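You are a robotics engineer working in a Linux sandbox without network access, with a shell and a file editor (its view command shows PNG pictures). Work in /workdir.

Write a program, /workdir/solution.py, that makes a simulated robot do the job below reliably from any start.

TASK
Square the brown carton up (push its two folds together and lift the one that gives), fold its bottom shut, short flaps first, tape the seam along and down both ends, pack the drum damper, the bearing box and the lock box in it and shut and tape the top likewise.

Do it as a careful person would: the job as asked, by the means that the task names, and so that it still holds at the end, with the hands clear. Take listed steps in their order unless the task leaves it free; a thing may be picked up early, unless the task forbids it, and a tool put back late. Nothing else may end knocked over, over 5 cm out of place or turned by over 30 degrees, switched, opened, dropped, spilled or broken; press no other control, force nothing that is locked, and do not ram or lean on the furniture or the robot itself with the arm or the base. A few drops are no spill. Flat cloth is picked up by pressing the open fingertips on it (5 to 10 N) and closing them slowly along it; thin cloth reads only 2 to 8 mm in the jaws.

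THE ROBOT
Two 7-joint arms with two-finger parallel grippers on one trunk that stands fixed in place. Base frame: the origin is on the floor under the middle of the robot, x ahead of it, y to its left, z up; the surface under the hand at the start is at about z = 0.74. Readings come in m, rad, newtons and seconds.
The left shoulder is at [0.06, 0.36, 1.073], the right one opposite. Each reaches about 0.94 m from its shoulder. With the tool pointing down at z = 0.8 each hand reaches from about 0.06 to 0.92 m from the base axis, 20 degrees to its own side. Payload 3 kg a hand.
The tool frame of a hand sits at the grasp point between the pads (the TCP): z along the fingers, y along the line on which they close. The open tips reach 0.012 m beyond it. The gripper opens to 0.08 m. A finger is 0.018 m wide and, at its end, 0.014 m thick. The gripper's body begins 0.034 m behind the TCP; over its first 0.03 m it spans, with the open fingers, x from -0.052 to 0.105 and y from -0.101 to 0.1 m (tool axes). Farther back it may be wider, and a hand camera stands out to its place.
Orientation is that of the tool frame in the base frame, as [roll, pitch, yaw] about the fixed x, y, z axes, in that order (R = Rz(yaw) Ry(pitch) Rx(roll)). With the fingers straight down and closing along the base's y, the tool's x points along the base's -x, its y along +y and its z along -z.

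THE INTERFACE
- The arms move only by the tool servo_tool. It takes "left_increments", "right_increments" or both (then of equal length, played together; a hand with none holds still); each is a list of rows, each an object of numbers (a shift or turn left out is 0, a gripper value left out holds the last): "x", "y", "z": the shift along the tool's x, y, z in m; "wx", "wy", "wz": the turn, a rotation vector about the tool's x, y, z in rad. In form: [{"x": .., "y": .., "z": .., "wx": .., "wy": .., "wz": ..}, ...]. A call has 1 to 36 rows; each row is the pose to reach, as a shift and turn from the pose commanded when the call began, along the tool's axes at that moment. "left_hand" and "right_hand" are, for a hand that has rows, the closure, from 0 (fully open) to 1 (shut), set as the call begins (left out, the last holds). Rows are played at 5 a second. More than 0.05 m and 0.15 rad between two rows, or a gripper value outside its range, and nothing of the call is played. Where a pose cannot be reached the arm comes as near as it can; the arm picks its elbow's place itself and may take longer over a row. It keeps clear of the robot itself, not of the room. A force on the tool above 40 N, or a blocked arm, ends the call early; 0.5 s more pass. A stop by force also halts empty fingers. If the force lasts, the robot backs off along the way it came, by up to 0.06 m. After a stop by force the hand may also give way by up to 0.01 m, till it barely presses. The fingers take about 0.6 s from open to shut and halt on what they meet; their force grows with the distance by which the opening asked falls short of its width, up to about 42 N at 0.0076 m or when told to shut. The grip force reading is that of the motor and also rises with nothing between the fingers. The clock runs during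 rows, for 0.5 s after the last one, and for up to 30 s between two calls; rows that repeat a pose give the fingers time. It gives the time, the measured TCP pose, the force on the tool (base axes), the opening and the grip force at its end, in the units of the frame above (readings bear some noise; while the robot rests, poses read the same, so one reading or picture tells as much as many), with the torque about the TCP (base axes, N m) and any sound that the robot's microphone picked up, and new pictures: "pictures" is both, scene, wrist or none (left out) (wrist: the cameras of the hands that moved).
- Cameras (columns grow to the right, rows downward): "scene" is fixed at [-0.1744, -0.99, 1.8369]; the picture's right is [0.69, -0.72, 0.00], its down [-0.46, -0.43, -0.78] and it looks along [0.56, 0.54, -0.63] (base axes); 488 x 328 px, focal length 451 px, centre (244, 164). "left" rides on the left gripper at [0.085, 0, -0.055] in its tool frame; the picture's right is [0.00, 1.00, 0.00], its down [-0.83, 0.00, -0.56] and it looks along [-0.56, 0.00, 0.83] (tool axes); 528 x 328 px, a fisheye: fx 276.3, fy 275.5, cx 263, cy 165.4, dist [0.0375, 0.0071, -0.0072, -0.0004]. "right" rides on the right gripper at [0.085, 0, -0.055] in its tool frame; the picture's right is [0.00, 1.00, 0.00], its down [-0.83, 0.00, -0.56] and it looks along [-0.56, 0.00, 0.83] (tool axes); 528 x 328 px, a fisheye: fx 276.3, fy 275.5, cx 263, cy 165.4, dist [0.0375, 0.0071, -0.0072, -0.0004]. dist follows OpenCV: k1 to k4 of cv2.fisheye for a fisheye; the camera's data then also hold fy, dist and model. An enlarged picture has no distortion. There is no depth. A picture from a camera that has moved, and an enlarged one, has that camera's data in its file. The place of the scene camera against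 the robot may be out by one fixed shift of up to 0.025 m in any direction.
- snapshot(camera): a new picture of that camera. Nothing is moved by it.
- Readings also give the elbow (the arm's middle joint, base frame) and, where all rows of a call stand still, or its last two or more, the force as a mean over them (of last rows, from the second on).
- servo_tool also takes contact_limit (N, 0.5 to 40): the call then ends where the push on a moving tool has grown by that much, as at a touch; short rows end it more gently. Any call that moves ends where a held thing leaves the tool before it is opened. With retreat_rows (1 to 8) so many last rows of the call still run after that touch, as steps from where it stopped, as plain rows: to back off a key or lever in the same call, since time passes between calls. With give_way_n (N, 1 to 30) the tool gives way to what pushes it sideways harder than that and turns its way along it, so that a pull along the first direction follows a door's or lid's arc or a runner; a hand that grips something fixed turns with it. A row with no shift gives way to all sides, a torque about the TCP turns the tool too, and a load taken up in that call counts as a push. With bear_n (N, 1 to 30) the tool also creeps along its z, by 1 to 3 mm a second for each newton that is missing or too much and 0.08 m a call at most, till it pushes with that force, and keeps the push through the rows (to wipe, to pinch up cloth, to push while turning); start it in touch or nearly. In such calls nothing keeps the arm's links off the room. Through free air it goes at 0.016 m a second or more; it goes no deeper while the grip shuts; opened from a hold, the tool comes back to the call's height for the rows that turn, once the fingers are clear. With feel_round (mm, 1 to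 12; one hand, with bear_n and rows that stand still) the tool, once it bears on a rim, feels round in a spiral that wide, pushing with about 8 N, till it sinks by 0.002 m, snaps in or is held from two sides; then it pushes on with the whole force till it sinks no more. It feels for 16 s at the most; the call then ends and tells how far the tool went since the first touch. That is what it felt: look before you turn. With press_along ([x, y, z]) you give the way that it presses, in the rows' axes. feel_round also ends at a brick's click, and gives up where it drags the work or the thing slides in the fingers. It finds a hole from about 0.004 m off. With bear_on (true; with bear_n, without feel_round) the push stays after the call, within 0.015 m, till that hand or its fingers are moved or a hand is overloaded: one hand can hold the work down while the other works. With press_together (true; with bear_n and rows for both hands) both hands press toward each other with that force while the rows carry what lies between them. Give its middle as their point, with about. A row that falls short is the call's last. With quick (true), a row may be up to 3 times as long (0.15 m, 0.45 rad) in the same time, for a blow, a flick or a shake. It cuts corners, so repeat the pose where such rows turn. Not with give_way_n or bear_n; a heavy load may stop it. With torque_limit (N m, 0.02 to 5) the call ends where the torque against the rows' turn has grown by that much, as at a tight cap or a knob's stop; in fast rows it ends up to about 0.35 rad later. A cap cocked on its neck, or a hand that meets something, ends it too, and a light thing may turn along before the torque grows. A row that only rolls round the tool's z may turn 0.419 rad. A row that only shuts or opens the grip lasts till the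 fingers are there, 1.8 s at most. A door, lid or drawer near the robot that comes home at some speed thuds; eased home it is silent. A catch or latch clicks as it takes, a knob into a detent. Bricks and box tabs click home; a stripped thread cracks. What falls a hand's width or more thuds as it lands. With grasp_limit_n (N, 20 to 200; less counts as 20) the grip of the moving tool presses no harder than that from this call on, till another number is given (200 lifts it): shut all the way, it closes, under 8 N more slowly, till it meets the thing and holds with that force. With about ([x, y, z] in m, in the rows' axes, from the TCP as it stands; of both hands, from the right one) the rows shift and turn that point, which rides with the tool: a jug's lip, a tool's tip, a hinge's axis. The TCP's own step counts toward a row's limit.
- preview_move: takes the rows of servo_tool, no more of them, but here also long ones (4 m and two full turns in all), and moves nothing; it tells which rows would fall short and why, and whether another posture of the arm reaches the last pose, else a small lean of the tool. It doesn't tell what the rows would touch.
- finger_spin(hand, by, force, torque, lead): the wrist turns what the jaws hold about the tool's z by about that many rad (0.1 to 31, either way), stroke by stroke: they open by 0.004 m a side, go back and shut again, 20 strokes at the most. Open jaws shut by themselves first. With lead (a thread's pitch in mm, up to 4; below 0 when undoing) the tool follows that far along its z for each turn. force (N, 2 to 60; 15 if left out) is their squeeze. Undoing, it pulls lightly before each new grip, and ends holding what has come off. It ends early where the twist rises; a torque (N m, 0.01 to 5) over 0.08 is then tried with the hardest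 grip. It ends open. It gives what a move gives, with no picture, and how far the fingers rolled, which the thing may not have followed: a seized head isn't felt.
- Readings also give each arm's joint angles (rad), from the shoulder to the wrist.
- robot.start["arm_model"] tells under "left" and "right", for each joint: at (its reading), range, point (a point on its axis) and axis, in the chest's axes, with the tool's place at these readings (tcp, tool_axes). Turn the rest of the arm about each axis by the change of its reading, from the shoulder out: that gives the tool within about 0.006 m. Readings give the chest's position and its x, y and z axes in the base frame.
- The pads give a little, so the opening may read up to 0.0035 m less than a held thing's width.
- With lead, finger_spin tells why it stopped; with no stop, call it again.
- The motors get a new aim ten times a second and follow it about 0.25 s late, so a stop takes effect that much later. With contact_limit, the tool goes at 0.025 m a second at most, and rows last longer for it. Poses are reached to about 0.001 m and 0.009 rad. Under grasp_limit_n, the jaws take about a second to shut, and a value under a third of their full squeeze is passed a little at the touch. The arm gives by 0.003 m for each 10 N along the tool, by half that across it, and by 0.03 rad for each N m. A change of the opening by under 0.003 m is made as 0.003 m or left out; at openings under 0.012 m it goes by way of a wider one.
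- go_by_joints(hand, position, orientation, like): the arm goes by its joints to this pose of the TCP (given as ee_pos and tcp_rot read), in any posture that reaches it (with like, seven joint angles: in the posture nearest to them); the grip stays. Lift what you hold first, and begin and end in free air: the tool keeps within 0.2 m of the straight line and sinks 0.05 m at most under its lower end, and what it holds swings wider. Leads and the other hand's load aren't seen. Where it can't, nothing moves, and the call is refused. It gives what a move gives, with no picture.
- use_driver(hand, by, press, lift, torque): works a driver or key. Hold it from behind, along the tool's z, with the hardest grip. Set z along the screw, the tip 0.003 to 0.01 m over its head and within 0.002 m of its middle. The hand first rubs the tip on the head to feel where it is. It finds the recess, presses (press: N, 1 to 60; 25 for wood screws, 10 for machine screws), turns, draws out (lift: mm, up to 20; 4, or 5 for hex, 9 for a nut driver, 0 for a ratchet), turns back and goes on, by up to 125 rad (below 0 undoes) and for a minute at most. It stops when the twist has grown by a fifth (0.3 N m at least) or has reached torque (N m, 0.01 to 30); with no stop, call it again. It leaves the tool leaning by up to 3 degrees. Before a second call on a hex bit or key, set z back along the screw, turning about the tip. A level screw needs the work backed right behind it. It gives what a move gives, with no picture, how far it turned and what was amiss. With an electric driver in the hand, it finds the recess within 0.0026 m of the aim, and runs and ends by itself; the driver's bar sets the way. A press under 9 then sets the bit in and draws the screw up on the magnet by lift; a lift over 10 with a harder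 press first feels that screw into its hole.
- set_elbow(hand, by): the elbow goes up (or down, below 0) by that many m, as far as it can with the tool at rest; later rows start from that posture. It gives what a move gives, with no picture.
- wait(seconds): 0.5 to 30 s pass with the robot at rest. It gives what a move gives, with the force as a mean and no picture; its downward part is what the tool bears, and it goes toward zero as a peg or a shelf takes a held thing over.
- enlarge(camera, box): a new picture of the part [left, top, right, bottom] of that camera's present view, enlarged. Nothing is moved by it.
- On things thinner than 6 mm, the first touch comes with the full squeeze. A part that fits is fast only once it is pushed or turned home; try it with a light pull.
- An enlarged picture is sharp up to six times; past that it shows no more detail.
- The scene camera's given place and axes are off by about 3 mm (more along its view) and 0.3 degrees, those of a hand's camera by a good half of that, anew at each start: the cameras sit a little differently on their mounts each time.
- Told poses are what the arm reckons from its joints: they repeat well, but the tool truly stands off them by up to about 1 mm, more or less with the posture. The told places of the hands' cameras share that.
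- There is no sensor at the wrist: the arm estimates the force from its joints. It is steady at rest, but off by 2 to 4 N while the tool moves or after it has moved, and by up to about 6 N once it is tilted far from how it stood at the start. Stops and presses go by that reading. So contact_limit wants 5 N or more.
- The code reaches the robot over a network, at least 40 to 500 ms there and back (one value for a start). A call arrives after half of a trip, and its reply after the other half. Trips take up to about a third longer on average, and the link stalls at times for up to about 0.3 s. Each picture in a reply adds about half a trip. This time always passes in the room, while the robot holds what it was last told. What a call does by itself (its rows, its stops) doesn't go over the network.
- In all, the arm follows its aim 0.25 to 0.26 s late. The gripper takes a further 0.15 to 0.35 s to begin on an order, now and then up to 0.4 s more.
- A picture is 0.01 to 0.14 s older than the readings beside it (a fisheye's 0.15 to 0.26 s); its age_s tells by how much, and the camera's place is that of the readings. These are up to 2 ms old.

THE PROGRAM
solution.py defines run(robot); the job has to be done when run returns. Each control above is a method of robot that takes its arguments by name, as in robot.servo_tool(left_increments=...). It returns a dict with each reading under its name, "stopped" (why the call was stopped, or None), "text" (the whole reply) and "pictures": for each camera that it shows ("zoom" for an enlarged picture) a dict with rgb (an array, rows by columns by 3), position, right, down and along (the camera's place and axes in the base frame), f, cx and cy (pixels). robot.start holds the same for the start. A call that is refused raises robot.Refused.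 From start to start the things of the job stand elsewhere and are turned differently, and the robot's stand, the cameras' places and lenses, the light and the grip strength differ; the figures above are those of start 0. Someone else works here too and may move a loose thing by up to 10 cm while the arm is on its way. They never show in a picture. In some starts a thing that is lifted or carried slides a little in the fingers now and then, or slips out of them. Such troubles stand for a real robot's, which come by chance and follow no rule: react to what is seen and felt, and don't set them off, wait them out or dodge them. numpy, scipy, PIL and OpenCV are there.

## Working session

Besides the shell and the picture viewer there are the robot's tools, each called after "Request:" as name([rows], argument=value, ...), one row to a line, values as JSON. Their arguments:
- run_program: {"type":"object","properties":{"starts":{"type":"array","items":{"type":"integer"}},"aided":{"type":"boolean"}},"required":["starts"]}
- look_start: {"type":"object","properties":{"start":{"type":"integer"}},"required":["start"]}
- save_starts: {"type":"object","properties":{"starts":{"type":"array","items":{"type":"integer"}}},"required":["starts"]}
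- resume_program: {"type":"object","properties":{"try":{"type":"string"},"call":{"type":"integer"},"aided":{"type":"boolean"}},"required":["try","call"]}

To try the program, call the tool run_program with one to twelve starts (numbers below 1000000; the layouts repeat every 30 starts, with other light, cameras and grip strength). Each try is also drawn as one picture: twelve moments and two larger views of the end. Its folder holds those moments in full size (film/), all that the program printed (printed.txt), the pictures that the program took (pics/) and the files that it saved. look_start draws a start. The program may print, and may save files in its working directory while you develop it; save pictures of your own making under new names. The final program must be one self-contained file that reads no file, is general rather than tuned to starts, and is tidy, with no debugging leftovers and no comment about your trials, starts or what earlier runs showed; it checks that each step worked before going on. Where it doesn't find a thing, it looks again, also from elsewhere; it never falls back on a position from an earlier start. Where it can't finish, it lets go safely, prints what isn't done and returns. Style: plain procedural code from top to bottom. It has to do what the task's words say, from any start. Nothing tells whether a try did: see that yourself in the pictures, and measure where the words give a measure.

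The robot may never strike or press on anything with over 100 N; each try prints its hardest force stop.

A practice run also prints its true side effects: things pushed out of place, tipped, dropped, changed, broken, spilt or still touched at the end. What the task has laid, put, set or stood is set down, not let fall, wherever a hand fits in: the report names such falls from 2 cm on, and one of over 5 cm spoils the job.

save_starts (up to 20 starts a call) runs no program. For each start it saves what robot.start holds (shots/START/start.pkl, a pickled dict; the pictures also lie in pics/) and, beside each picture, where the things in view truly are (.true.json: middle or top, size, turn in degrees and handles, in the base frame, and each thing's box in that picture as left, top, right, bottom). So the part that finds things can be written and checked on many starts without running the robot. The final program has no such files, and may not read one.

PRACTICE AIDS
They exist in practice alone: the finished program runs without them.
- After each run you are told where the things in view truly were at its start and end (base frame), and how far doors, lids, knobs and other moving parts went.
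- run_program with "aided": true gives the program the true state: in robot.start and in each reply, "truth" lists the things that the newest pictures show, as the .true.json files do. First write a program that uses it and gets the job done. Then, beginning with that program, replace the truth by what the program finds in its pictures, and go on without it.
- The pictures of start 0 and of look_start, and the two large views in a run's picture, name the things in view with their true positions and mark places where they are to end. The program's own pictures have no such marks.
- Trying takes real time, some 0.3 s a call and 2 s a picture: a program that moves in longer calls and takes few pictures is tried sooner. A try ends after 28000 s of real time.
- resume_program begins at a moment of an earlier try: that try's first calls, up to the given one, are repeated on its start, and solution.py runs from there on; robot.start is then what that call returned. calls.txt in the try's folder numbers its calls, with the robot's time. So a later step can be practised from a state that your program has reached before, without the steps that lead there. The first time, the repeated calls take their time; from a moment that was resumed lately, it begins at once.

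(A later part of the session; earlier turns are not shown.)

```bash
cd /workdir && sed -n 400,800p solution.py
```

```text
def find(pictures, places, radius, model, period, enough):
    """Fit a model that lies on the table at one of the places, turned any way. Returns the best pose and its score."""
    def placed(values):
        return {colour: [at(on_table(*values), piece) for piece in pieces] for colour, pieces in model.items()}

    fits, tried = [(None, 0)], []
    for x, y, z in places:
        if 0.42 < x < 1.02 and -0.85 < y < 0.55 and len(tried) < 4 and all(np.hypot(x - a, y - b) > radius / 4 for a, b in tried):
            tried.append((x, y))
            starts = [(x + back * cos(yaw), y + back * sin(yaw), yaw) for yaw in range(0, period, 15) for back in (0, radius / 3)]
            values, score, quality = fit(pictures, np.array([x, y, z]), radius, placed, starts, (radius / 10, radius / 10, 10))
            if quality > enough:
                fits.append((on_table(*values), score * min(quality, 0.8)))
    return max(fits, key=lambda entry: entry[1])


def cylinder(start, end, radius):
    axis = unit(np.subtract(end, start))
    side = unit(np.cross(axis, Y))
    ring = np.array([radius * (side * cos(a) + np.cross(axis, side) * sin(a)) for a in range(0, 360, 20)])
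    return np.vstack([ring + start, ring + end])


def see_table(pictures):
    """Measure where the table's front and left edges are."""
    xs, ys = np.arange(0.4, 0.86, 0.005), np.arange(-0.7, 0.7, 0.005)
    bare = np.uint8(np.any([evidence(sample(picture, plane(xs, ys, TABLE)), "table") > 0 for picture in pictures], axis=0))
    _, labels, stats, _ = cv2.connectedComponentsWithStats(cv2.morphologyEx(bare, cv2.MORPH_OPEN, np.ones((5, 5))))
    must(len(stats) > 1, "the table is not to be seen")
    bare = labels == 1 + np.argmax(stats[1:, cv2.CC_STAT_AREA])
    S.edge = np.percentile(xs[np.argmax(bare[:, bare.any(axis=0)], axis=0)], 35)
    S.left_edge = np.median(ys[-1 - np.argmax(bare[bare.any(axis=1), ::-1], axis=1)])


def is_table(points):
    return points[:, 0].min() > S.edge and points[:, 1].max() < S.left_edge


def see_flat(pictures):
    """The pose of the flat carton's middle, with y toward its left fold."""
    half = np.array([WALL / 2 + FLAP, (LENGTH + WIDTH + BOARD) / 2])
    T = find(pictures, spots(pictures, "card", TABLE, 3000), 0.3, {"card": [corners((*-half, 0), (*half, 2.4 * BOARD))]}, 180, 0.8)[0]
    return T if T is None else on_table(*T[:2, 3], wrap(bearing_of(T[:3, 0]), 180))


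def see_gun(pictures):
    """The pose of the tape gun, if it lies with the red hub of its roll up."""
    handle, hub = corners((-0.15, -0.0275, 0.016), (-0.024, -0.0075, 0.043)), cylinder((0.038, 0.008, 0.053), (0.038, 0.008, 0.057), 0.036)
    model = {"gun": [handle, cylinder((0.038, 0.008, 0.005), (0.038, 0.008, 0.053), 0.054)], "red": [handle, hub]}
    return find(pictures, spots(pictures, "red", TABLE + 0.04, 150), 0.26, model, 360, 0.7)[0]


def without_others(picture, name):
    """The picture with the carton and the other boxes blanked out, since they may touch or hide the part."""
    tones = picture["tones"]
    others = cv2.morphologyEx(np.uint8(evidence(tones, "card") > 0), cv2.MORPH_OPEN, np.ones((11, 11)))
    for colour in {"blue", "yellow"} - {KEY_COLOUR[name]}:
        for patch in cv2.findContours(np.uint8(evidence(tones, colour) > 0), cv2.RETR_EXTERNAL, cv2.CHAIN_APPROX_SIMPLE)[0]:
            if len(patch) > 12:
                cv2.fillConvexPoly(others, cv2.convexHull(patch), 1)
    return dict(picture, tones=np.where(cv2.dilate(others, np.ones((3, 3)))[..., None], np.float32(np.nan), tones))


def see_part(pictures, name, near=None):
    """A part's pose and its size as it lies; the damper's x points toward its rod. A box that shows its label on top lies flat."""
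    length, width, height = PARTS[name]
    pictures = [without_others(picture, name) for picture in pictures]
    places = spots(pictures, KEY_COLOUR[name], TABLE + height / 2, 15)
    if name == DAMPER:
        body, ring = (cylinder((a, 0, 0.0135), (b, 0, 0.0135), 0.013) for a, b in ((-0.062, -0.002), (-0.002, 0.014)))
        eyes = [cylinder((x, 0, 0.008), (x, 0, 0.019), 0.011) for x in (-0.072, 0.072)]
        found = [(*find(pictures, places, 0.13, {"white": [body], "red": [ring], "part": eyes}, 360, 0.5), PARTS[name])]
    else:
        found, (likely, odds) = [], (PARTS[name], 1.04) if near is None else (near.size, 1.1)
        for size in [(length, width, height), (length, height, width)] + [(height, width, length)] * (length > width):
            box = corners((-size[0] / 2, -size[1] / 2, 0), (size[0] / 2, size[1] / 2, size[2]))
            T, score = find(pictures, places, 0.1, {"part": [box]}, 180, 0.5)
            top = plane(*(np.linspace(-0.3, 0.3, 7) * side for side in size[:2]), size[2])
            if size == PARTS[name] or T is not None and sum(evidence(sample(picture, at(T, top)), KEY_COLOUR[name]).mean() for picture in pictures) > 0.3:
                found.append((T, score * (odds if size == likely else 1), size))
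    T, _, size = max(found, key=lambda entry: entry[1])
    if T is None:
        return None
    if name != DAMPER and near is not None:
        yaw = bearing_of(near.pose[:3, 0])
        T = on_table(*T[:2, 3], yaw + wrap(bearing_of(T[:3, 0]) - yaw, 90 if size[0] == size[1] else 180))
    return SimpleNamespace(name=name, size=size, pose=T)


def panels(carton):
    """The corners of the carton's walls and flaps in its own frame: x along it, z toward the end being worked on."""
    result = []
    for out, along, half, span, low, upper in ((X, Y, LENGTH / 2, WIDTH / 2, BOARD, carton.short), (-X, Y, LENGTH / 2, WIDTH / 2, BOARD, carton.short),
                                               (Y, X, WIDTH / 2, LENGTH / 2, 0, carton.long[0]), (-Y, X, WIDTH / 2, LENGTH / 2, 0, carton.long[1])):
        height = WALL / 2 - low
        result.append(corners((half, -span, -height), (half + BOARD, span, height)) @ np.array([out, along, Z]))
        for up, angle in ((Z, upper), (-Z, carton.lower)):
            axes = np.array([out * cos(angle) + up * sin(angle), along, up * cos(angle) - out * sin(angle)])
            result.append(out * (half + BOARD / 2) + up * height + corners((-BOARD / 2, 0.002 - span, 0), (BOARD / 2, span - 0.002, FLAP)) @ axes)
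    return [panel + carton.shear * panel[:, 1:2] * X for panel in result]


def see_carton(pictures, guess):
    """The squared carton, lying on the same side as the guess: its pose, its shear and, if it stands, those upper flaps that have been bent."""
    def carton(values):
        x, y, turn, shear, short, *long = np.minimum(values, 90)
        return SimpleNamespace(pose=pose(guess.pose[:3, 3] + [x, y, 0], rot(Z, turn) @ guess.pose[:3, :3]), shear=shear, short=short, long=long, lower=guess.lower)

    def model(values):
        seen = carton(values)
        return {"card": list(at(seen.pose, panels(seen)))}

    bent = [32 * (angle != 0 and guess.pose[2, 2] > 0.9) for angle in (guess.short, *guess.long)]
    shifts = (0, -0.04, 0.04, -0.08, 0.08)
    starts = [(x, y, 0, guess.shear, guess.short, *guess.long) for x in shifts for y in shifts]
    values = fit(pictures, guess.pose[:3, 3], 0.28, model, starts, (0.02, 0.02, 8, 0, 0, 0, 0))[0]
    values, _, quality = fit(pictures, carton(values).pose[:3, 3], 0.21, model, [values], (0.008, 0.008, 4, 0.1, *bent))
    return carton(values) if quality > 0.75 else None


def see_inside(pictures, name):
    """Whether the part's colour shows through the carton's opening."""
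    opening = S.carton.pose @ pose([0, 0, WALL / 2])
    places = spots(pictures, KEY_COLOUR[name], opening[2, 3], 12)
    return any(np.all(np.abs(at(inv(opening), place)[:2]) < (LENGTH / 2, WIDTH / 2)) for place in places)


def see_tape(pictures):
    """Whether tape lies on both sides of the seam from end to end, and from there well down both end walls.

    The last two pictures are those of the near and the far end.
    """
    seam = plane(np.linspace(-0.1, 0.1, 41), (-0.012, 0.012), WALL / 2 + BOARD)
    legs = [plane(WALL / 2 - np.linspace(0.006, 0.046, 21), (-0.008, 0.008), end * (LENGTH / 2 + BOARD))[..., ::-1] for end in (-1, 1)]
    return all(np.any([evidence(sample(picture, at(S.carton.pose, points)), "tape") > 0 for picture in views], axis=0).mean() > 0.94
               for points, views in ((seam, pictures), (legs[0], pictures[-2:-1]), (legs[1], pictures[-1:])))


def see_slide(picture):
    """How far the held gun has slid toward its nose. At 0 its red handle still runs out of the top of the picture."""
    middle = round(picture["cx"])
    red, green, blue = np.median(picture["rgb"][:, middle - 10:middle + 10], axis=1).T
    is_handle = (red > 1.5 * np.maximum(green, blue) + 3) | (np.maximum(green, blue) < 14)
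    first = int(np.argmax(np.convolve(np.r_[is_handle, np.ones(20)], np.ones(20), "valid") > 17))
    if first < 5:
        return 0.0
    gun = measured("right") @ inv(GUN_HOLD)
    camera, ray = at(inv(gun), picture["position"]), rays(picture, [middle, first])[0] @ gun[:3, :3]
    return float(min(camera[0] + ray[0] * (0.012 - camera[2]) / ray[2] + 0.1535, 0.12))


# ---------------------------------------------------------------- looking round

def survey():
    """Look over the table from above, and again from other places while something is missing."""
    lift_to(1.0)
    found = {}
    for x, y in ((0.55, 0.0), (0.6, 0.12), (0.55, -0.14)):
        travel(pose([x, y + 0.2, 1.1], downward(180)), pose([x, y - 0.36, 1.1], downward(180)), opening={hand: 0.08 for hand in HANDS})
        pictures = look()
        see_table(pictures)
        seen = {"carton": see_flat(pictures), "tape gun": see_gun(pictures), **{name: see_part(pictures, name) for name in PARTS}}
        found.update({name: thing for name, thing in seen.items() if thing is not None})
        if len(found) == len(seen):
            break
    must(len(found) == len(seen), "not found: " + ", ".join(name for name in seen if name not in found))
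    S.flat, S.gun, S.parts = found["carton"], found["tape gun"], {name: found[name] for name in PARTS}
    S.spot = np.array([np.clip(S.edge + 0.115, 0.655, 0.67), np.clip(S.gun[1, 3] + 0.43, -0.08, -0.04)])


def viewing(hand, target, heading, tilt, distance):
    """A tool pose whose camera looks at target, leaning back further where the arm needs it."""
    for lean in (tilt, 30, 45):
        axes = downward(heading, lean)
        T = pose(target - axes @ (CAMERA_PLACE + distance * CAMERA_VIEW), axes)
        if in_reach(hand, T):
            return T
    return pose(target - unit(target - shoulder(hand) * [1, 1, 0] - Z * target[2]) * 0.2 + Z * 0.26, downward(180))


def standing_by(hand, out=0.19):
    return pose([S.spot[0] - 0.04, S.spot[1] + out * SIDE[hand], 1.1], downward(90 * SIDE[hand], -10))


def stand_by(hands=HANDS):
    """Take the hands to where they are clear of the carton and look at it from both sides."""
    travel(**{hand: standing_by(hand) for hand in hands}, opening={hand: 0.08 for hand in hands}, rest=1)
    straighten(hands)


def check_carton(trouble):
    """Measure the carton, which should be about where and as S.carton says."""
    stand_by()
    for shift in ([-0.08, 0, 0.04], None):
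        seen = see_carton(look(), S.carton)
        if seen is not None:
            S.carton = seen
            return seen
        must(shift is not None, trouble)
        go(*(shifted(S.aim[hand], shift) for hand in HANDS))


def rim():
    """The frame in the middle of the carton's upper opening, level with the long flaps' hinges."""
    return S.carton.pose @ pose([0, 0, WALL / 2])


# ---------------------------------------------------------------- the parts

PACKING_LEAN = 12


def hand_points(T, width):
    """Points on the outside of the hand at T, with the jaws that far open."""
    body = [(x, y, z) for x in (-0.02, 0.02) for y in np.linspace(-0.1, 0.1, 11) for z in (-0.034, -0.07, -0.11)]
    wrist = [(0.045 * cos(a), 0.045 * sin(a), z) for a in range(0, 360, 45) for z in (-0.11, -0.16, -0.21)]
    fingers = [(x, side * (width / 2 + y), z) for x in (-0.009, 0.009) for side in (-1, 1) for y, z in ((0.014, 0.012), (0.026, -0.025))]
    block, camera = corners((-0.053, -0.016, -0.08), (-0.03, 0.016, -0.043)), corners((0.08, -0.015, -0.084), (0.105, 0.015, -0.055))
    return at(T, np.vstack([body, wrist, fingers, block, camera]))


def clearance(points, things):
    """The least distance from the points to the boxes round the things."""
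    least = 1.0
    for thing in things:
        beyond = np.abs(at(inv(thing.pose), points) - Z * thing.size[2] / 2) - np.array(thing.size) / 2
        least = min(least, (np.linalg.norm(np.maximum(beyond, 0), axis=1) + np.minimum(beyond.max(axis=1), 0)).min())
    return least


def spread_carton(place):
    """The box round the carton when it stands at that place with its long flaps spread."""
    return SimpleNamespace(pose=on_table(*place), size=(LENGTH + 0.02, WIDTH + 2 * FLAP, WALL + FLAP))


def obstacles(name, carton=None):
    """The other parts, and the carton as given or else as it is."""
    flat = SimpleNamespace(pose=S.flat, size=(WALL + 2 * FLAP, LENGTH + WIDTH, 2 * BOARD))
    carton = carton or (spread_carton(rim()[:2, 3]) if S.carton else flat)
    return [part for other, part in S.parts.items() if other != name] + [carton]


def on_end(part):
    return part.size[2] > 0.06


def headings_for(part):
    return (0, 90, 180, 270) if abs(part.size[0] - part.size[1]) < 0.002 else (0, 180)


def grips(part, packing):
    """Tool poses for a part, in its own frame.

    The hand does not fit into the carton. So for packing a part is taken at one end with the hand
    leaning back: over the carton the hand leans forward, and the part's other end hangs down to the floor.
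    A part that stands on its end is taken aslant, to be laid down. The last grips are askew, for a far
    part that leaves the wrist no room: it turns into the jaws as they shut.
    """
    (length, _, height), headings = part.size, headings_for(part)
    if on_end(part):
        return [] if packing else [pose([0, 0, height - 0.015], downward(heading, -45)) for heading in (0, 90, 180, 270)]
    if packing:
        back, up = min(length / 2 - 0.006, 0.05), max(height - 0.007, 0.019)
        tilt = next((a for a in range(10, 42) if (length / 2 + back) * sin(a) + up * cos(a) > 0.063), 44) - PACKING_LEAN
        return [pose(axes=rot(Z, heading)) @ pose([-back, 0, up], downward(0, tilt)) for heading in (headings[:1] if part.name == DAMPER else headings)]
    middle, end = [-0.02 * (part.name == DAMPER), 0, max(height - 0.012, 0.02)], 0.03 if part.name == DAMPER else length / 2 - 0.008
    ways = [(0, 0, 0), (0, 0, 20), (0, 180, -20), (end / 2, 0, 25), (end / 2, 180, -25), (end, 0, 25), (end, 180, -25), (end, 0, 38)]
    ways += [(end, 180, -33), (end, 15, 38), (end, -15, 38)]
    return [pose(middle, rot(Z, heading)) @ pose([-back, 0, 0], downward(camera, tilt)) for back, camera, tilt in ways for heading in headings]


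def far_grips(part):
    """Tool poses that just catch a box by an upper end, with the hand leaning so that the arm reaches farthest."""
    end = pose([0.001 - part.size[0] / 2, 0, part.size[2] - 0.005], downward(0, 50))
    return [] if part.name == DAMPER or on_end(part) else [pose(axes=rot(Z, heading)) @ end for heading in headings_for(part)]


def opening_for(part):
    return min(part.size[1] + 0.022, 0.08)


def best_grip(hand, part, packing, things):
    """The first of the grips within reach that has enough room round it, or the roomiest, and that room.

    Only where nothing else is within reach is the arm stretched out.
    """
    def reached(ways, stretch):
        return [grip for grip in ways if in_reach(hand, part.pose @ grip, stretch)]

    ways = reached(grips(part, packing), 0.695)
    if not ways and not packing:
        ways = reached(grips(part, packing), 0.714)
    if not ways and not packing and SIDE[hand] * part.pose[1, 3] > 0:
        ways = reached(far_grips(part), 0.722)
    rated = [(grip, min(clearance(hand_points(part.pose @ grip, opening_for(part)), things), 0.012)) for grip in ways]
    return max(rated, key=lambda pair: pair[1], default=(None, -0.03))


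def footprint(part, margin=0.0):
    x, y = np.array(part.size[:2]) / 2 + margin
    return at(part.pose, [(a, b, 0.005) for a in np.linspace(-x, x, 7) for b in (-y, 0, y)])


def is_ready(part):
    """Whether the part lies left of where the carton is worked on, and so that it can be taken for packing."""
    things = obstacles(part.name, spread_carton(S.spot))
    return footprint(part)[:, 1].min() > S.spot[1] + 0.2 and best_grip("left", part, True, things)[1] > 0.005


def free_place(hand, part, grip):
    """The best place for the part to wait at; if the hand reaches none, one from which the left hand can take it on."""
    things, rated = obstacles(part.name), []
    for x in np.arange(S.edge + 0.06, 0.86, 0.03):
        for y in np.arange(S.spot[1] + 0.12, 0.5, 0.03):
            for yaw in (0, 45, 90):
                there = SimpleNamespace(name=part.name, size=part.size, pose=on_table(x, y, yaw))
                if is_table(footprint(there, 0.025)) and in_reach(hand, there.pose @ grip):
                    room = min(clearance(footprint(there), things) / 4, clearance(hand_points(there.pose @ grip, opening_for(part)), things), 0.012)
                    if room > 0.003:
                        rated.append((is_ready(there), room - 0.01 * np.hypot(x - 0.72, y - 0.3) - 1e-5 * yaw, there.pose))
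    must(rated, f"there is no free place for the {part.name}")
    return max(rated, key=lambda entry: entry[:2])[2]


def search_part(name):
    """Look for a part all over the table."""
    lift_to(1.0)
    stand_by(["right"])
    for x, y, heading in ((0.55, 0.2, 180), (0.62, 0.36, 180), (0.62, 0.1, 90), (0.5, 0.05, 180)):
        travel(pose([x, y, 1.1], downward(heading)), opening={"left": 0.08})
        part = see_part(look(), name)
        if part is not None:
            S.parts[name] = part
            return
    raise NotDone(f"the {name} is not to be seen")


def pick_up(hand, name, packing):
    """Take a part, after a close look. Returns False if that has to be planned anew."""
    part = S.parts[name]
    grip = best_grip(hand, part, packing, obstacles(name))[0]
    must(grip is not None, f"the {name} is out of reach")
    view = viewing(hand, part.pose[:3, 3], heading_of(hand, part.pose @ grip), 20, 0.26)
    if S.carton:
        travel(**{hand: raised(view, max(0, 0.99 - view[2, 3]))})
    travel(**{hand: view}, opening={hand: 0.08})
    straighten([hand])
    seen = see_part(look([hand]), name, part)
    if seen is None:
        search_part(name)
        return False
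    S.parts[name] = seen
    distance, angle = apart(seen.pose, part.pose)
    if distance > 0.02 or angle > 12 or seen.size != part.size:
        return False
    T = seen.pose @ grip
    down = (move(**{hand: way_to(hand, raised(T, 0.09)) + [raised(T, 0.04)]}, opening={hand: opening_for(part)})
            and move(**{hand: T}, step=0.01, rest=1, contact_limit=12))
    held = set_jaws(hand, 0) if down else 0
    length, (width, height) = PARTS[name][0], sorted(PARTS[name][1:], key=lambda side: abs(side - held))
    if abs(width - held) < 0.006:
        grip = pose(grip[:3, 3], rot(Z, -wrap(bearing_of(grip[:3, 1]), 90)) @ grip[:3, :3])
        grip = pose([0.015 - length / 2, 0, height / 2], downward(0, 45)) if on_end(seen) else grip
        seen.size = (length, width, height)
        S.held = SimpleNamespace(hand=hand, part=seen, grip=grip)
        return True
    print(f"The fingers missed the {name}.")
    set_jaws(hand, opening_for(part))
    search_part(name)
    return False


def still_held():
    if S.held is not None and (jaws(S.held.hand) < S.held.part.size[1] - 0.008 or "left the tool" in S.reply["text"]):
        print(f"The {S.held.part.name} slipped out of the fingers.")
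        S.held = None
    return S.held is not None


def set_down(place, height):
    """Carry the held part to a place at that height above it and lower it till it stands on the table."""
    hand, part, T = S.held.hand, S.held.part, place @ S.held.grip
    start = raised(S.aim[hand], max(0.03, T[2, 3] + height - S.aim[hand][2, 3]))
    there = move(**{hand: [start] + way_to(hand, raised(T, height), start)}, rest=1) and move(**{hand: raised(T, 0.015)})
    if still_held():
        must(there, f"the {part.name} could not be carried to its place")
        move(**{hand: raised(T, -0.001)}, step=0.003, rest=1, contact_limit=8)
    if still_held():
        set_jaws(hand, opening_for(part))
        part.pose, S.held = place, None
        lift_to(TABLE + max(height, 0.14), [hand])
    else:
        search_part(part.name)


def make_ready(name):
    """Move a part till it is ready. The right hand fetches what lies too far off for the left.

    The open carton is slid out of the way of a part that has fallen close to it.
    """
    for _ in range(7):
```

```bash
cd /workdir && sed -n 800,1180p solution.py
```

```text
    for _ in range(7):
        part = S.parts[name]
        if is_ready(part):
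            return
        if S.carton and on_spot(0.08, 45) and best_grip("left", part, False, [spread_carton(rim()[:2, 3])])[1] < 0.01:
            slide_open_carton(-0.16)
        hand = "right" if best_grip("left", part, False, obstacles(name))[0] is None else "left"
        other = HANDS[hand == "left"]
        travel(**{other: standing_by(other, 0.36)})
        if pick_up(hand, name, False):
            set_down(free_place(hand, S.held.part, S.held.grip), 0.055)
    raise NotDone(f"the {name} could not be moved aside")


def clear_work_spot():
    for name in sorted(PARTS, key=lambda name: S.parts[name].pose[1, 3]):
        make_ready(name)


# ---------------------------------------------------------------- squaring the carton up

def find_flat_carton():
    lift_to(0.95)
    for shift in ([0, 0, 0], [-0.06, 0, 0.03], [0.03, -0.1, 0]):
        travel(*(shifted(standing_by(hand, 0.2), np.add(shift, [0, -0.1, 0])) for hand in HANDS), opening={hand: 0.08 for hand in HANDS})
        straighten()
        S.flat = see_flat(look())
        if S.flat is not None:
            return
    raise NotDone("the flat carton is not to be seen")


def pressing(hand, places, outward=0):
    """Poses with shut fingers on the places, the wrist leaning outward, and toward the shoulder as far as the reach needs."""
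    toward = unit(np.cross(Z, shoulder(hand) - places[0]))
    for lean in range(0, 30, 5):
        axes = rot(toward, lean) @ downward(90 * SIDE[hand], -outward)
        low = 0.009 * abs(axes[2, 0]) + 0.014 * abs(axes[2, 1])
        poses = [pose(place + Z * low, axes) @ pose([0, 0, -0.012]) for place in places]
        if all(in_reach(hand, raised(T, 0.06)) for T in poses):
            break
    return poses


def slide_flat_carton():
    """Press both hands on the flat carton and slide it to the work spot."""
    goal = on_table(S.spot[0], S.spot[1] - WIDTH / 2)
    for attempt in range(5):
        find_flat_carton()
        distance, angle = apart(S.flat, goal)
        if distance < 0.015 and angle < 4:
            return
        path = [blend(S.flat, goal, s) for s in np.linspace(0, 1, 9)]
        ways = {hand: pressing(hand, [at(T, [-0.035, 0.12 * SIDE[hand], 2 * BOARD]) for T in path]) for hand in HANDS}
        travel(**{hand: raised(ways[hand][0], 0.06) for hand in HANDS}, opening={hand: 0 for hand in HANDS})
        if move(**{hand: raised(ways[hand][0], 0.012) for hand in HANDS}, step=0.02):
            depth = 0.003 + 0.001 * attempt
            if move(**{hand: raised(ways[hand][0], -depth) for hand in HANDS}, step=0.004, rest=2):
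                move(**{hand: [raised(T, -depth) for T in ways[hand]] for hand in HANDS}, step=0.012, rest=2)
        move(*(raised(S.aim[hand], 0.03) for hand in HANDS), step=0.015)
    raise NotDone("the flat carton could not be slid to the work spot")


def lift_fold(heights, squeeze):
    """Push the folds together and lift the right one, then bend the walls past square so that they spring back to it."""
    fold = S.flat @ pose([0, (LENGTH + WIDTH) / 2, 0])
    level = {hand: 0.0 for hand in HANDS}

    def tip(hand, y, z, tilt):
        return fold @ fingertip([0, y, z + level[hand]], downward(90 * SIDE[hand], -tilt), -1)

    def beside(out, left, right):
        return tip("left", out, left, 9), tip("right", -LENGTH - WIDTH - out, right, 12)

    def on_arc(angles, push):
        """The left hand stops the near wall; the right one carries the far fold round its wall's hinge."""
        ways = [], []
        for angle in angles:
            inward = np.interp(angle, (10, 18, 28, 40, 80), (push, push - 0.004, 0.004, 0.002, 0.001))
            radius = WIDTH - np.interp(angle, (70, 85), (0, 0.003))
            back = max(0, 0.036 - 0.065 * cos(angle) / sin(angle))
            ways[0].append(tip("left", back - inward, heights[0], 9))
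            ways[1].append(tip("right", inward - LENGTH - radius * cos(angle), 0.004 + radius * sin(angle), np.interp(angle, (30, 90), (12, 24))))
        return ways

    def pushing():
        return (reading("left", "contact_force") - reading("right", "contact_force")) @ fold[:3, 1] / 2

    travel(*beside(0.015, 0.08, 0.08), opening={hand: 0.04 for hand in HANDS})
    go(*beside(0.012, 0.007, 0.008), step=0.015, rest=1)
    move(*beside(0.012, 0.001, 0.002), step=0.001, rest=3)
    for hand, low in zip(HANDS, (0.0028, 0.0037)):
        level[hand] = float(np.clip(at(measured(hand), [-0.008, 0, 0.012])[2] - TABLE - low, -0.002, 0.002))
    go(*beside(0.008, *heights), step=0.004, rest=1)
    opened = move(*beside(-0.008, *heights), step=0.004, rest=1) and move(*on_arc([10], squeeze), step=0.008, rest=2) and pushing() > 6
    opened = opened and move(*on_arc([18, 28], squeeze), step=0.008, rest=2) and pushing() < 20
    if not opened:
        move(*beside(-0.006, *heights), step=0.006)
        move(*beside(0.015, *heights), step=0.006)
        raise NotDone("the fold did not lift")
    go(*on_arc(range(40, 101, 10), squeeze), step=0.008, turn=3.5, rest=1)
    go([shifted(S.aim["left"], [0, 0.03, 0.01]), shifted(S.aim["left"], [0, 0.07, 0.15])])
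    move(right=on_arc([110, 120, 128, 134], squeeze)[1], step=0.008, rest=30)
    go(right=on_arc([125, 115, 105, 95, 85, 75], squeeze)[1], step=0.01)
    go(right=shifted(S.aim["right"], [0, -0.04, 0.05]), step=0.02)
    lying = fold @ pose([0, -LENGTH / 2, WIDTH / 2 + BOARD], np.column_stack([Y, -Z, -X]))
    S.carton = SimpleNamespace(pose=lying, shear=0.05, short=0, long=[0, 0], lower=0)


def square_up():
    for heights, squeeze in (((0.0046, 0.0098), 0.012), ((0.0042, 0.009), 0.015), ((0.0052, 0.0106), 0.015), ((0.0038, 0.0082), 0.017)):
        slide_flat_carton()
        try:
            lift_fold(heights, squeeze)
            check_carton("the carton did not open")
        except NotDone as trouble:
            print(f"Squaring the carton anew: {trouble}.")
        else:
            must(abs(S.carton.shear) < 0.3, "the carton does not stay square")
            return
    raise NotDone("the carton's folds do not give")


# ---------------------------------------------------------------- turning the carton

def lowest(C):
    return min(at(C, panel)[:, 2].min() for panel in panels(S.carton))


def carry_carton(hold, tip, trouble):
    """Clamp the carton between the hands at hold (in its frame) and set it on the work spot, its top tipped away by that angle."""
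    C = S.carton.pose
    axis = np.argmax(np.abs(C[1, :3]))
    across = C[:3, axis] * np.sign(C[1, axis])
    half = (LENGTH, WIDTH)[axis] / 2 + BOARD
    start = pose(at(C, hold), rot(Z, bearing_of(across) - 90))
    carried = inv(start) @ C

    def clamp(frames, gap):
        return {hand: [T @ pose(axes=rot(Y, -0.422 * tip)) @ fingertip([0, SIDE[hand] * (half + gap), 0], downward(90 * SIDE[hand], -46), -1)
                       for T in frames] for hand in HANDS}

    path = []
    for s in np.linspace(0, 1, 13):
        T = blend(start, pose([*S.spot, 0]), s) @ pose(axes=rot(Y, tip * s))
        path.append(raised(T, TABLE + 0.012 - lowest(T @ carried)))
    end = raised(path[-1], -0.012)
    above = clamp([raised(start, 0.09)], 0.06)
    travel(**{hand: above[hand][0] for hand in HANDS}, opening={hand: 0.045 for hand in HANDS})
    go(**clamp([start], 0.02))
    go(**clamp([start], -0.005), step=0.005, rest=2)
    go(**clamp(path, -0.005), step=0.02, rest=1)
    move(**clamp([raised(end, -0.002)], -0.005), step=0.004, rest=2)
    go(**clamp([end], 0.025), step=0.01)
    go(**clamp([raised(end, 0.1) @ pose(axes=rot(Y, -tip / 2))], 0.06))
    S.carton.pose = end @ carried
    check_carton(trouble)


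def carry_by_flap(goal):
    """Pinch the upright long flap on the carton's -y side with the right hand and slide the carton's rim to goal."""
    start, pinch = rim(), pose([0, -(WIDTH + BOARD) / 2, 0.064], downward(180))
    travel(right=raised(start @ pinch, 0.05), opening={"right": 0.04})
    go(right=start @ pinch, step=0.02)
    must(0.001 < set_jaws("right", 0) < 0.008, "the fingers missed the long flap")
    move(right=[raised(blend(start, goal, s), 0.001) @ pinch for s in np.linspace(0, 1, 10)] + [goal @ pinch], step=0.015, turn=6, rest=1)
    reached = S.aim["right"] @ inv(pinch)
    S.carton.pose = pose([*reached[:2, 3], S.carton.pose[2, 3]], rot(Z, bearing_of(reached[:3, 0])))
    set_jaws("right", 0.04)
    go(right=raised(S.aim["right"], 0.05))


def slide_open_carton(aside):
    """Pinch both upright short flaps and slide the open carton to the work spot, or that far to the left of it."""
    def pinch(frames):
        return {hand: [T @ pose([-SIDE[hand] * (LENGTH + BOARD) / 2, 0.045 * SIDE[hand], 0.058], downward(90 * SIDE[hand], -8)) for T in frames]
                for hand in HANDS}

    start, goal = rim(), pose([S.spot[0], S.spot[1] + aside, rim()[2, 3]])
    lift_to(1.0)
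    travel(**{hand: way[0] for hand, way in pinch([raised(start, 0.07)]).items()}, opening={hand: 0.04 for hand in HANDS})
    go(**pinch([start]), step=0.02)
    move(opening={hand: 0 for hand in HANDS}, rest=4)
    must(all(0.001 < jaws(hand) < 0.008 for hand in HANDS), "the fingers missed the short flaps")
    go(**pinch([raised(blend(start, goal, s), 0.001) for s in np.linspace(0, 1, 6)] + [goal]), step=0.015, turn=4, rest=1)
    move(opening={hand: 0.04 for hand in HANDS}, rest=4)
    go(**pinch([raised(goal, 0.07)]))
    S.carton.pose = goal @ inv(start) @ S.carton.pose
    check_carton("the open carton was upset while it was slid")


def on_spot(distance, angle):
    """Whether the standing carton is that near to the work spot, with its length pointing away from the robot."""
    return np.all(np.less(apart(rim(), pose([*S.spot, rim()[2, 3]])), (distance, angle)))


def bring_to_spot(trouble):
    for _ in range(3):
        if on_spot(0.015, 4):
            return
        carry_by_flap(pose([*S.spot, rim()[2, 3]]))
        check_carton(trouble)
    raise NotDone(trouble)


def turn_upright():
    """Two quarter turns take the carton from its open end onto its taped one."""
    carry_carton([0, 0, 0.005], 90, "the carton did not come to stand on its end")
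    carry_carton([0, 0, -0.022], 90, "the carton did not come to stand on its bottom")
    S.carton = SimpleNamespace(pose=S.carton.pose @ pose(axes=rot(Y, 180)), shear=-S.carton.shear, short=0, long=[0, 0], lower=90)
    bring_to_spot("the upright carton could not be brought to the work spot")


# ---------------------------------------------------------------- the flaps

def on_flap(out, half, angle, radius):
    """The point on the outer face of the flap hinged at out * half, and that face's normal. 0 is upright, 90 shut."""
    along, normal = Z * cos(angle) - out * sin(angle), out * cos(angle) + Z * sin(angle)
    return out * half + along * radius + normal * BOARD, normal


def crease_short_flaps():
    """Bend both short flaps far in, so that they rest more than half shut. The carton's length lies across.

    The hands push along one line, since the carton, open at both ends, would otherwise be sheared flat.
    """
    def tips(angles, out=0.0, up=0.0):
        ways = [], []
        for hand, way in zip(HANDS, ways):
            axes = rot(Y, 38 * SIDE[hand]) @ downward(90)
            for angle in angles:
                place, normal = on_flap(SIDE[hand] * X, LENGTH / 2, angle, np.interp(angle, (0, 60), (0.055, 0.04)))
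                place = place + normal * (out + 0.012 * abs(normal @ axes[:, 1])) + [0, 0.03, up - BOARD]
                way.append(rim() @ pose(place, axes) @ pose([0, 0, -0.012]))
        return ways

    travel(*(way[0] for way in tips([0], 0.04, 0.05)), opening={hand: 0 for hand in HANDS})
    go(*tips([0], 0.012), step=0.02)
    go(*tips([0, 20, 40, 60, 80, 100, 115, 125]), step=0.008, rest=10)
    go(*tips([110, 90, 70, 55]), step=0.015)
    go(*tips([55], 0.07, 0.04))
    S.carton.short = 65


def press_short_flaps():
    """Hold both creased short flaps down with the right hand's open fingers."""
    hold = rim() @ pose([0, -0.042, 0.011], downward(-90))
    travel(right=raised(hold, 0.1), opening={"right": 0.08})
    go(right=raised(hold, 0.045))
    go(right=hold, step=0.008, rest=2)


def fold_short_flaps():
    """Fold both short flaps in at once; the right hand is left holding them down.

    It straddles the far flap and pulls it down, while the left hand pushes the near one
    a little ahead, so that the right hand's free finger lands on it.
    """
    def holder(angle, out=0.0):
        place = on_flap(X, LENGTH / 2, angle, 0.06)[0] - BOARD * Z
        return rim() @ pose(place + [out - 0.04, -0.045, 0], downward(-90, -6)) @ pose([0, 0, -0.012])

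    def pusher(angle, out=0.0):
        place = on_flap(-X, LENGTH / 2, angle, 0.056)[0] - BOARD * Z
        lean, behind = rot(Y, -15), np.interp(angle, (75, 90), (0.054, 0.04))
        return rim() @ pose(place + [-out, 0.045, 0] - lean @ X * behind, lean @ downward(90, -5)) @ pose([0, 0, -0.012])

    travel(raised(pusher(0, 0.018), 0.06), raised(holder(0, 0.018), 0.06), opening={hand: 0.08 for hand in HANDS})
    go(pusher(0, 0.018), holder(0, 0.018), step=0.02)
    S.carton.short = 45
    go([pusher(a) for a in (0, 15, 35, 55, 72, 85, 90, 90)], [holder(a) for a in (0, 15, 30, 40, 50, 62, 75, 90)], step=0.006, rest=2)
    go([shifted(S.aim["left"], [-0.012, 0.005, 0.025]), shifted(S.aim["left"], [-0.04, 0.07, 0.1])], step=0.025)


def at_long_flap(hand, angle):
    """The pose in which the hand's fingertips bear on the long flap of its side."""
    place, normal = on_flap(SIDE[hand] * Y, WIDTH / 2, angle, np.interp(angle, (-78, 0, 45), (0.055, 0.064, 0.048)))
    axes = downward(90 * SIDE[hand], np.interp(angle, (-78, 0, 45, 90), (-75, -60, -60, -47)))
    return rim() @ pose(place + normal * 0.008 * abs(normal @ axes[:, 0]), axes) @ pose([0, 0, -0.012])


def at_flap_edge(hand, angle):
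    """The pose in which the fingers' ends bear on the long flap's edge, so that they also press the carton down."""
    corner = on_flap(SIDE[hand] * Y, WIDTH / 2, angle, FLAP - 0.003)[0]
    return rim() @ pose(corner, downward(90 * SIDE[hand], np.interp(angle, (15, 45), (-35, -47)))) @ pose([0.001, 0, -0.012])


def fold_long_flap(hand, along):
    """Fold the long flap on the hand's side shut from where it rests, that far along it, and keep it down."""
    rest, S.carton.long[HANDS.index(hand)] = S.carton.long[HANDS.index(hand)], 45
    if -20 < rest < 40:
        path = [at_flap_edge(hand, a) for a in np.linspace(rest - 5, 45, 8)] + [at_long_flap(hand, a) for a in (65, 78, 90)]
        before = path[0] @ pose([0, 0, -0.015])
    else:
        path = [at_long_flap(hand, a) for a in np.linspace(max(rest - 15, -80), 90, 12)]
        before = shifted(path[0], [0, 0.04 * SIDE[hand], 0.015])
    before, *path = (shifted(T, rim()[:3, 0] * along) for T in [before] + path)
    travel(**{hand: shifted(before, [0, 0.02 * SIDE[hand], rim()[2, 3] + 0.14 - before[2, 3]])}, opening={hand: 0.064})
    go(**{hand: before}, step=0.025)
    go(**{hand: path}, step=0.006, rest=2)


def bear_down(at_height):
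    """Lower the left hand from just over the shut flaps till it presses on them, and return that push."""
    free = reading("left", "contact_force")[2]
    for z in np.arange(-0.002, -0.0105, -0.001):
        go(at_height(z), step=0.008, rest=2)
        push = reading("left", "contact_force")[2] - free
        if push > 8.5:
            break
    return push


def fold_long_flaps():
    """Fold the long flaps over the short ones; the left hand is left holding both, a finger on either side of the seam."""
    def across_seam(z, y=0.0):
        return rim() @ fingertip([-0.07, y, z], downward(180, -40), 1)

    fold_long_flap("left", 0)
    lift_to(rim()[2, 3] + 0.13, ["right"])
    fold_long_flap("right", 0.05)
    go([at_long_flap("left", a) for a in (75, 60, 45, 30, 15)], step=0.02)
    go(shifted(S.aim["left"], [-0.04, 0.04, 0.05]))
    travel(across_seam(0.1, 0.03), opening={"left": 0.08})
    go([across_seam(0.058, 0.024), across_seam(0.032)], step=0.012, contact_limit=20)
    go(across_seam(0.022), rest=3, opening={"left": 0.052})
    must(bear_down(across_seam) < 25, "the long flaps do not lie shut under the hand")
    go(right=[shifted(S.aim["right"], [0, -0.01, 0.03]), shifted(S.aim["right"], [0, -0.14, 0.14])])
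    S.carton.short, S.carton.long = 90, [90, 90]


def fold_shut(hold_short_flaps):
    """Have the right hand hold the short flaps down, unless a long flap lies over them already, and fold the long ones."""
    for _ in range(3):
        try:
            if max(S.carton.long) < 25:
                hold_short_flaps()
            fold_long_flaps()
            return
        except NotDone as trouble:
            print(f"Folding the flaps anew: {trouble}.")
            back_off()
            check_carton("the carton was upset while its flaps were folded")
    raise NotDone("the flaps could not be folded shut")


def shut_bottom():
    crease_short_flaps()
    must(check_carton("the carton was upset while its bottom was folded").short > 50, "the short bottom flaps did not fold")
    bring_to_spot("the carton could not be turned round")
    fold_shut(press_short_flaps)


def spread_long_flaps():
    """Bend both long top flaps outward, so that the hand gets down to the rim."""
    def inside(angles, up=0.0):
        ways = []
        for hand in HANDS:
            out, axes = SIDE[hand] * Y, downward(90 * SIDE[hand], -12)
            places = [on_flap(out, WIDTH / 2, -angle, 0.052) for angle in angles]
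            ways.append([rim() @ pose(place - normal * (BOARD + 0.008 * abs(normal @ axes[:, 0])) + up * Z, axes) @ pose([0, 0, -0.012])
                         for place, normal in places])
        return ways

    travel(*(way[0] for way in inside([-14], 0.05)), opening={hand: 0.064 for hand in HANDS})
    go(*inside([-14]), step=0.02)
    go(*inside([0, 15, 30, 45, 60, 75, 90, 105, 120, 130]), step=0.008, rest=6)
    go(*inside([110, 90, 70, 55]), step=0.012)
    go(*(raised(S.aim[hand], 0.07) for hand in HANDS))
    S.carton.long = [-70, -70]
    must(max(check_carton("the top flaps did not spread").long) < -45, "the top flaps did not spread")


# ---------------------------------------------------------------- packing

# Where the hand lets each part go, in the rim's frame: x, y and its camera's heading.
BERTHS = {DAMPER: (-0.04, -0.027, -9), BEARING: (0.055, 0.012, 180), LOCK: (-0.056, 0.016, 0)}


def lower_into_carton(part):
    """Carry the held part over the carton and down till the hand meets the rim. Returns whether it got that low."""
```

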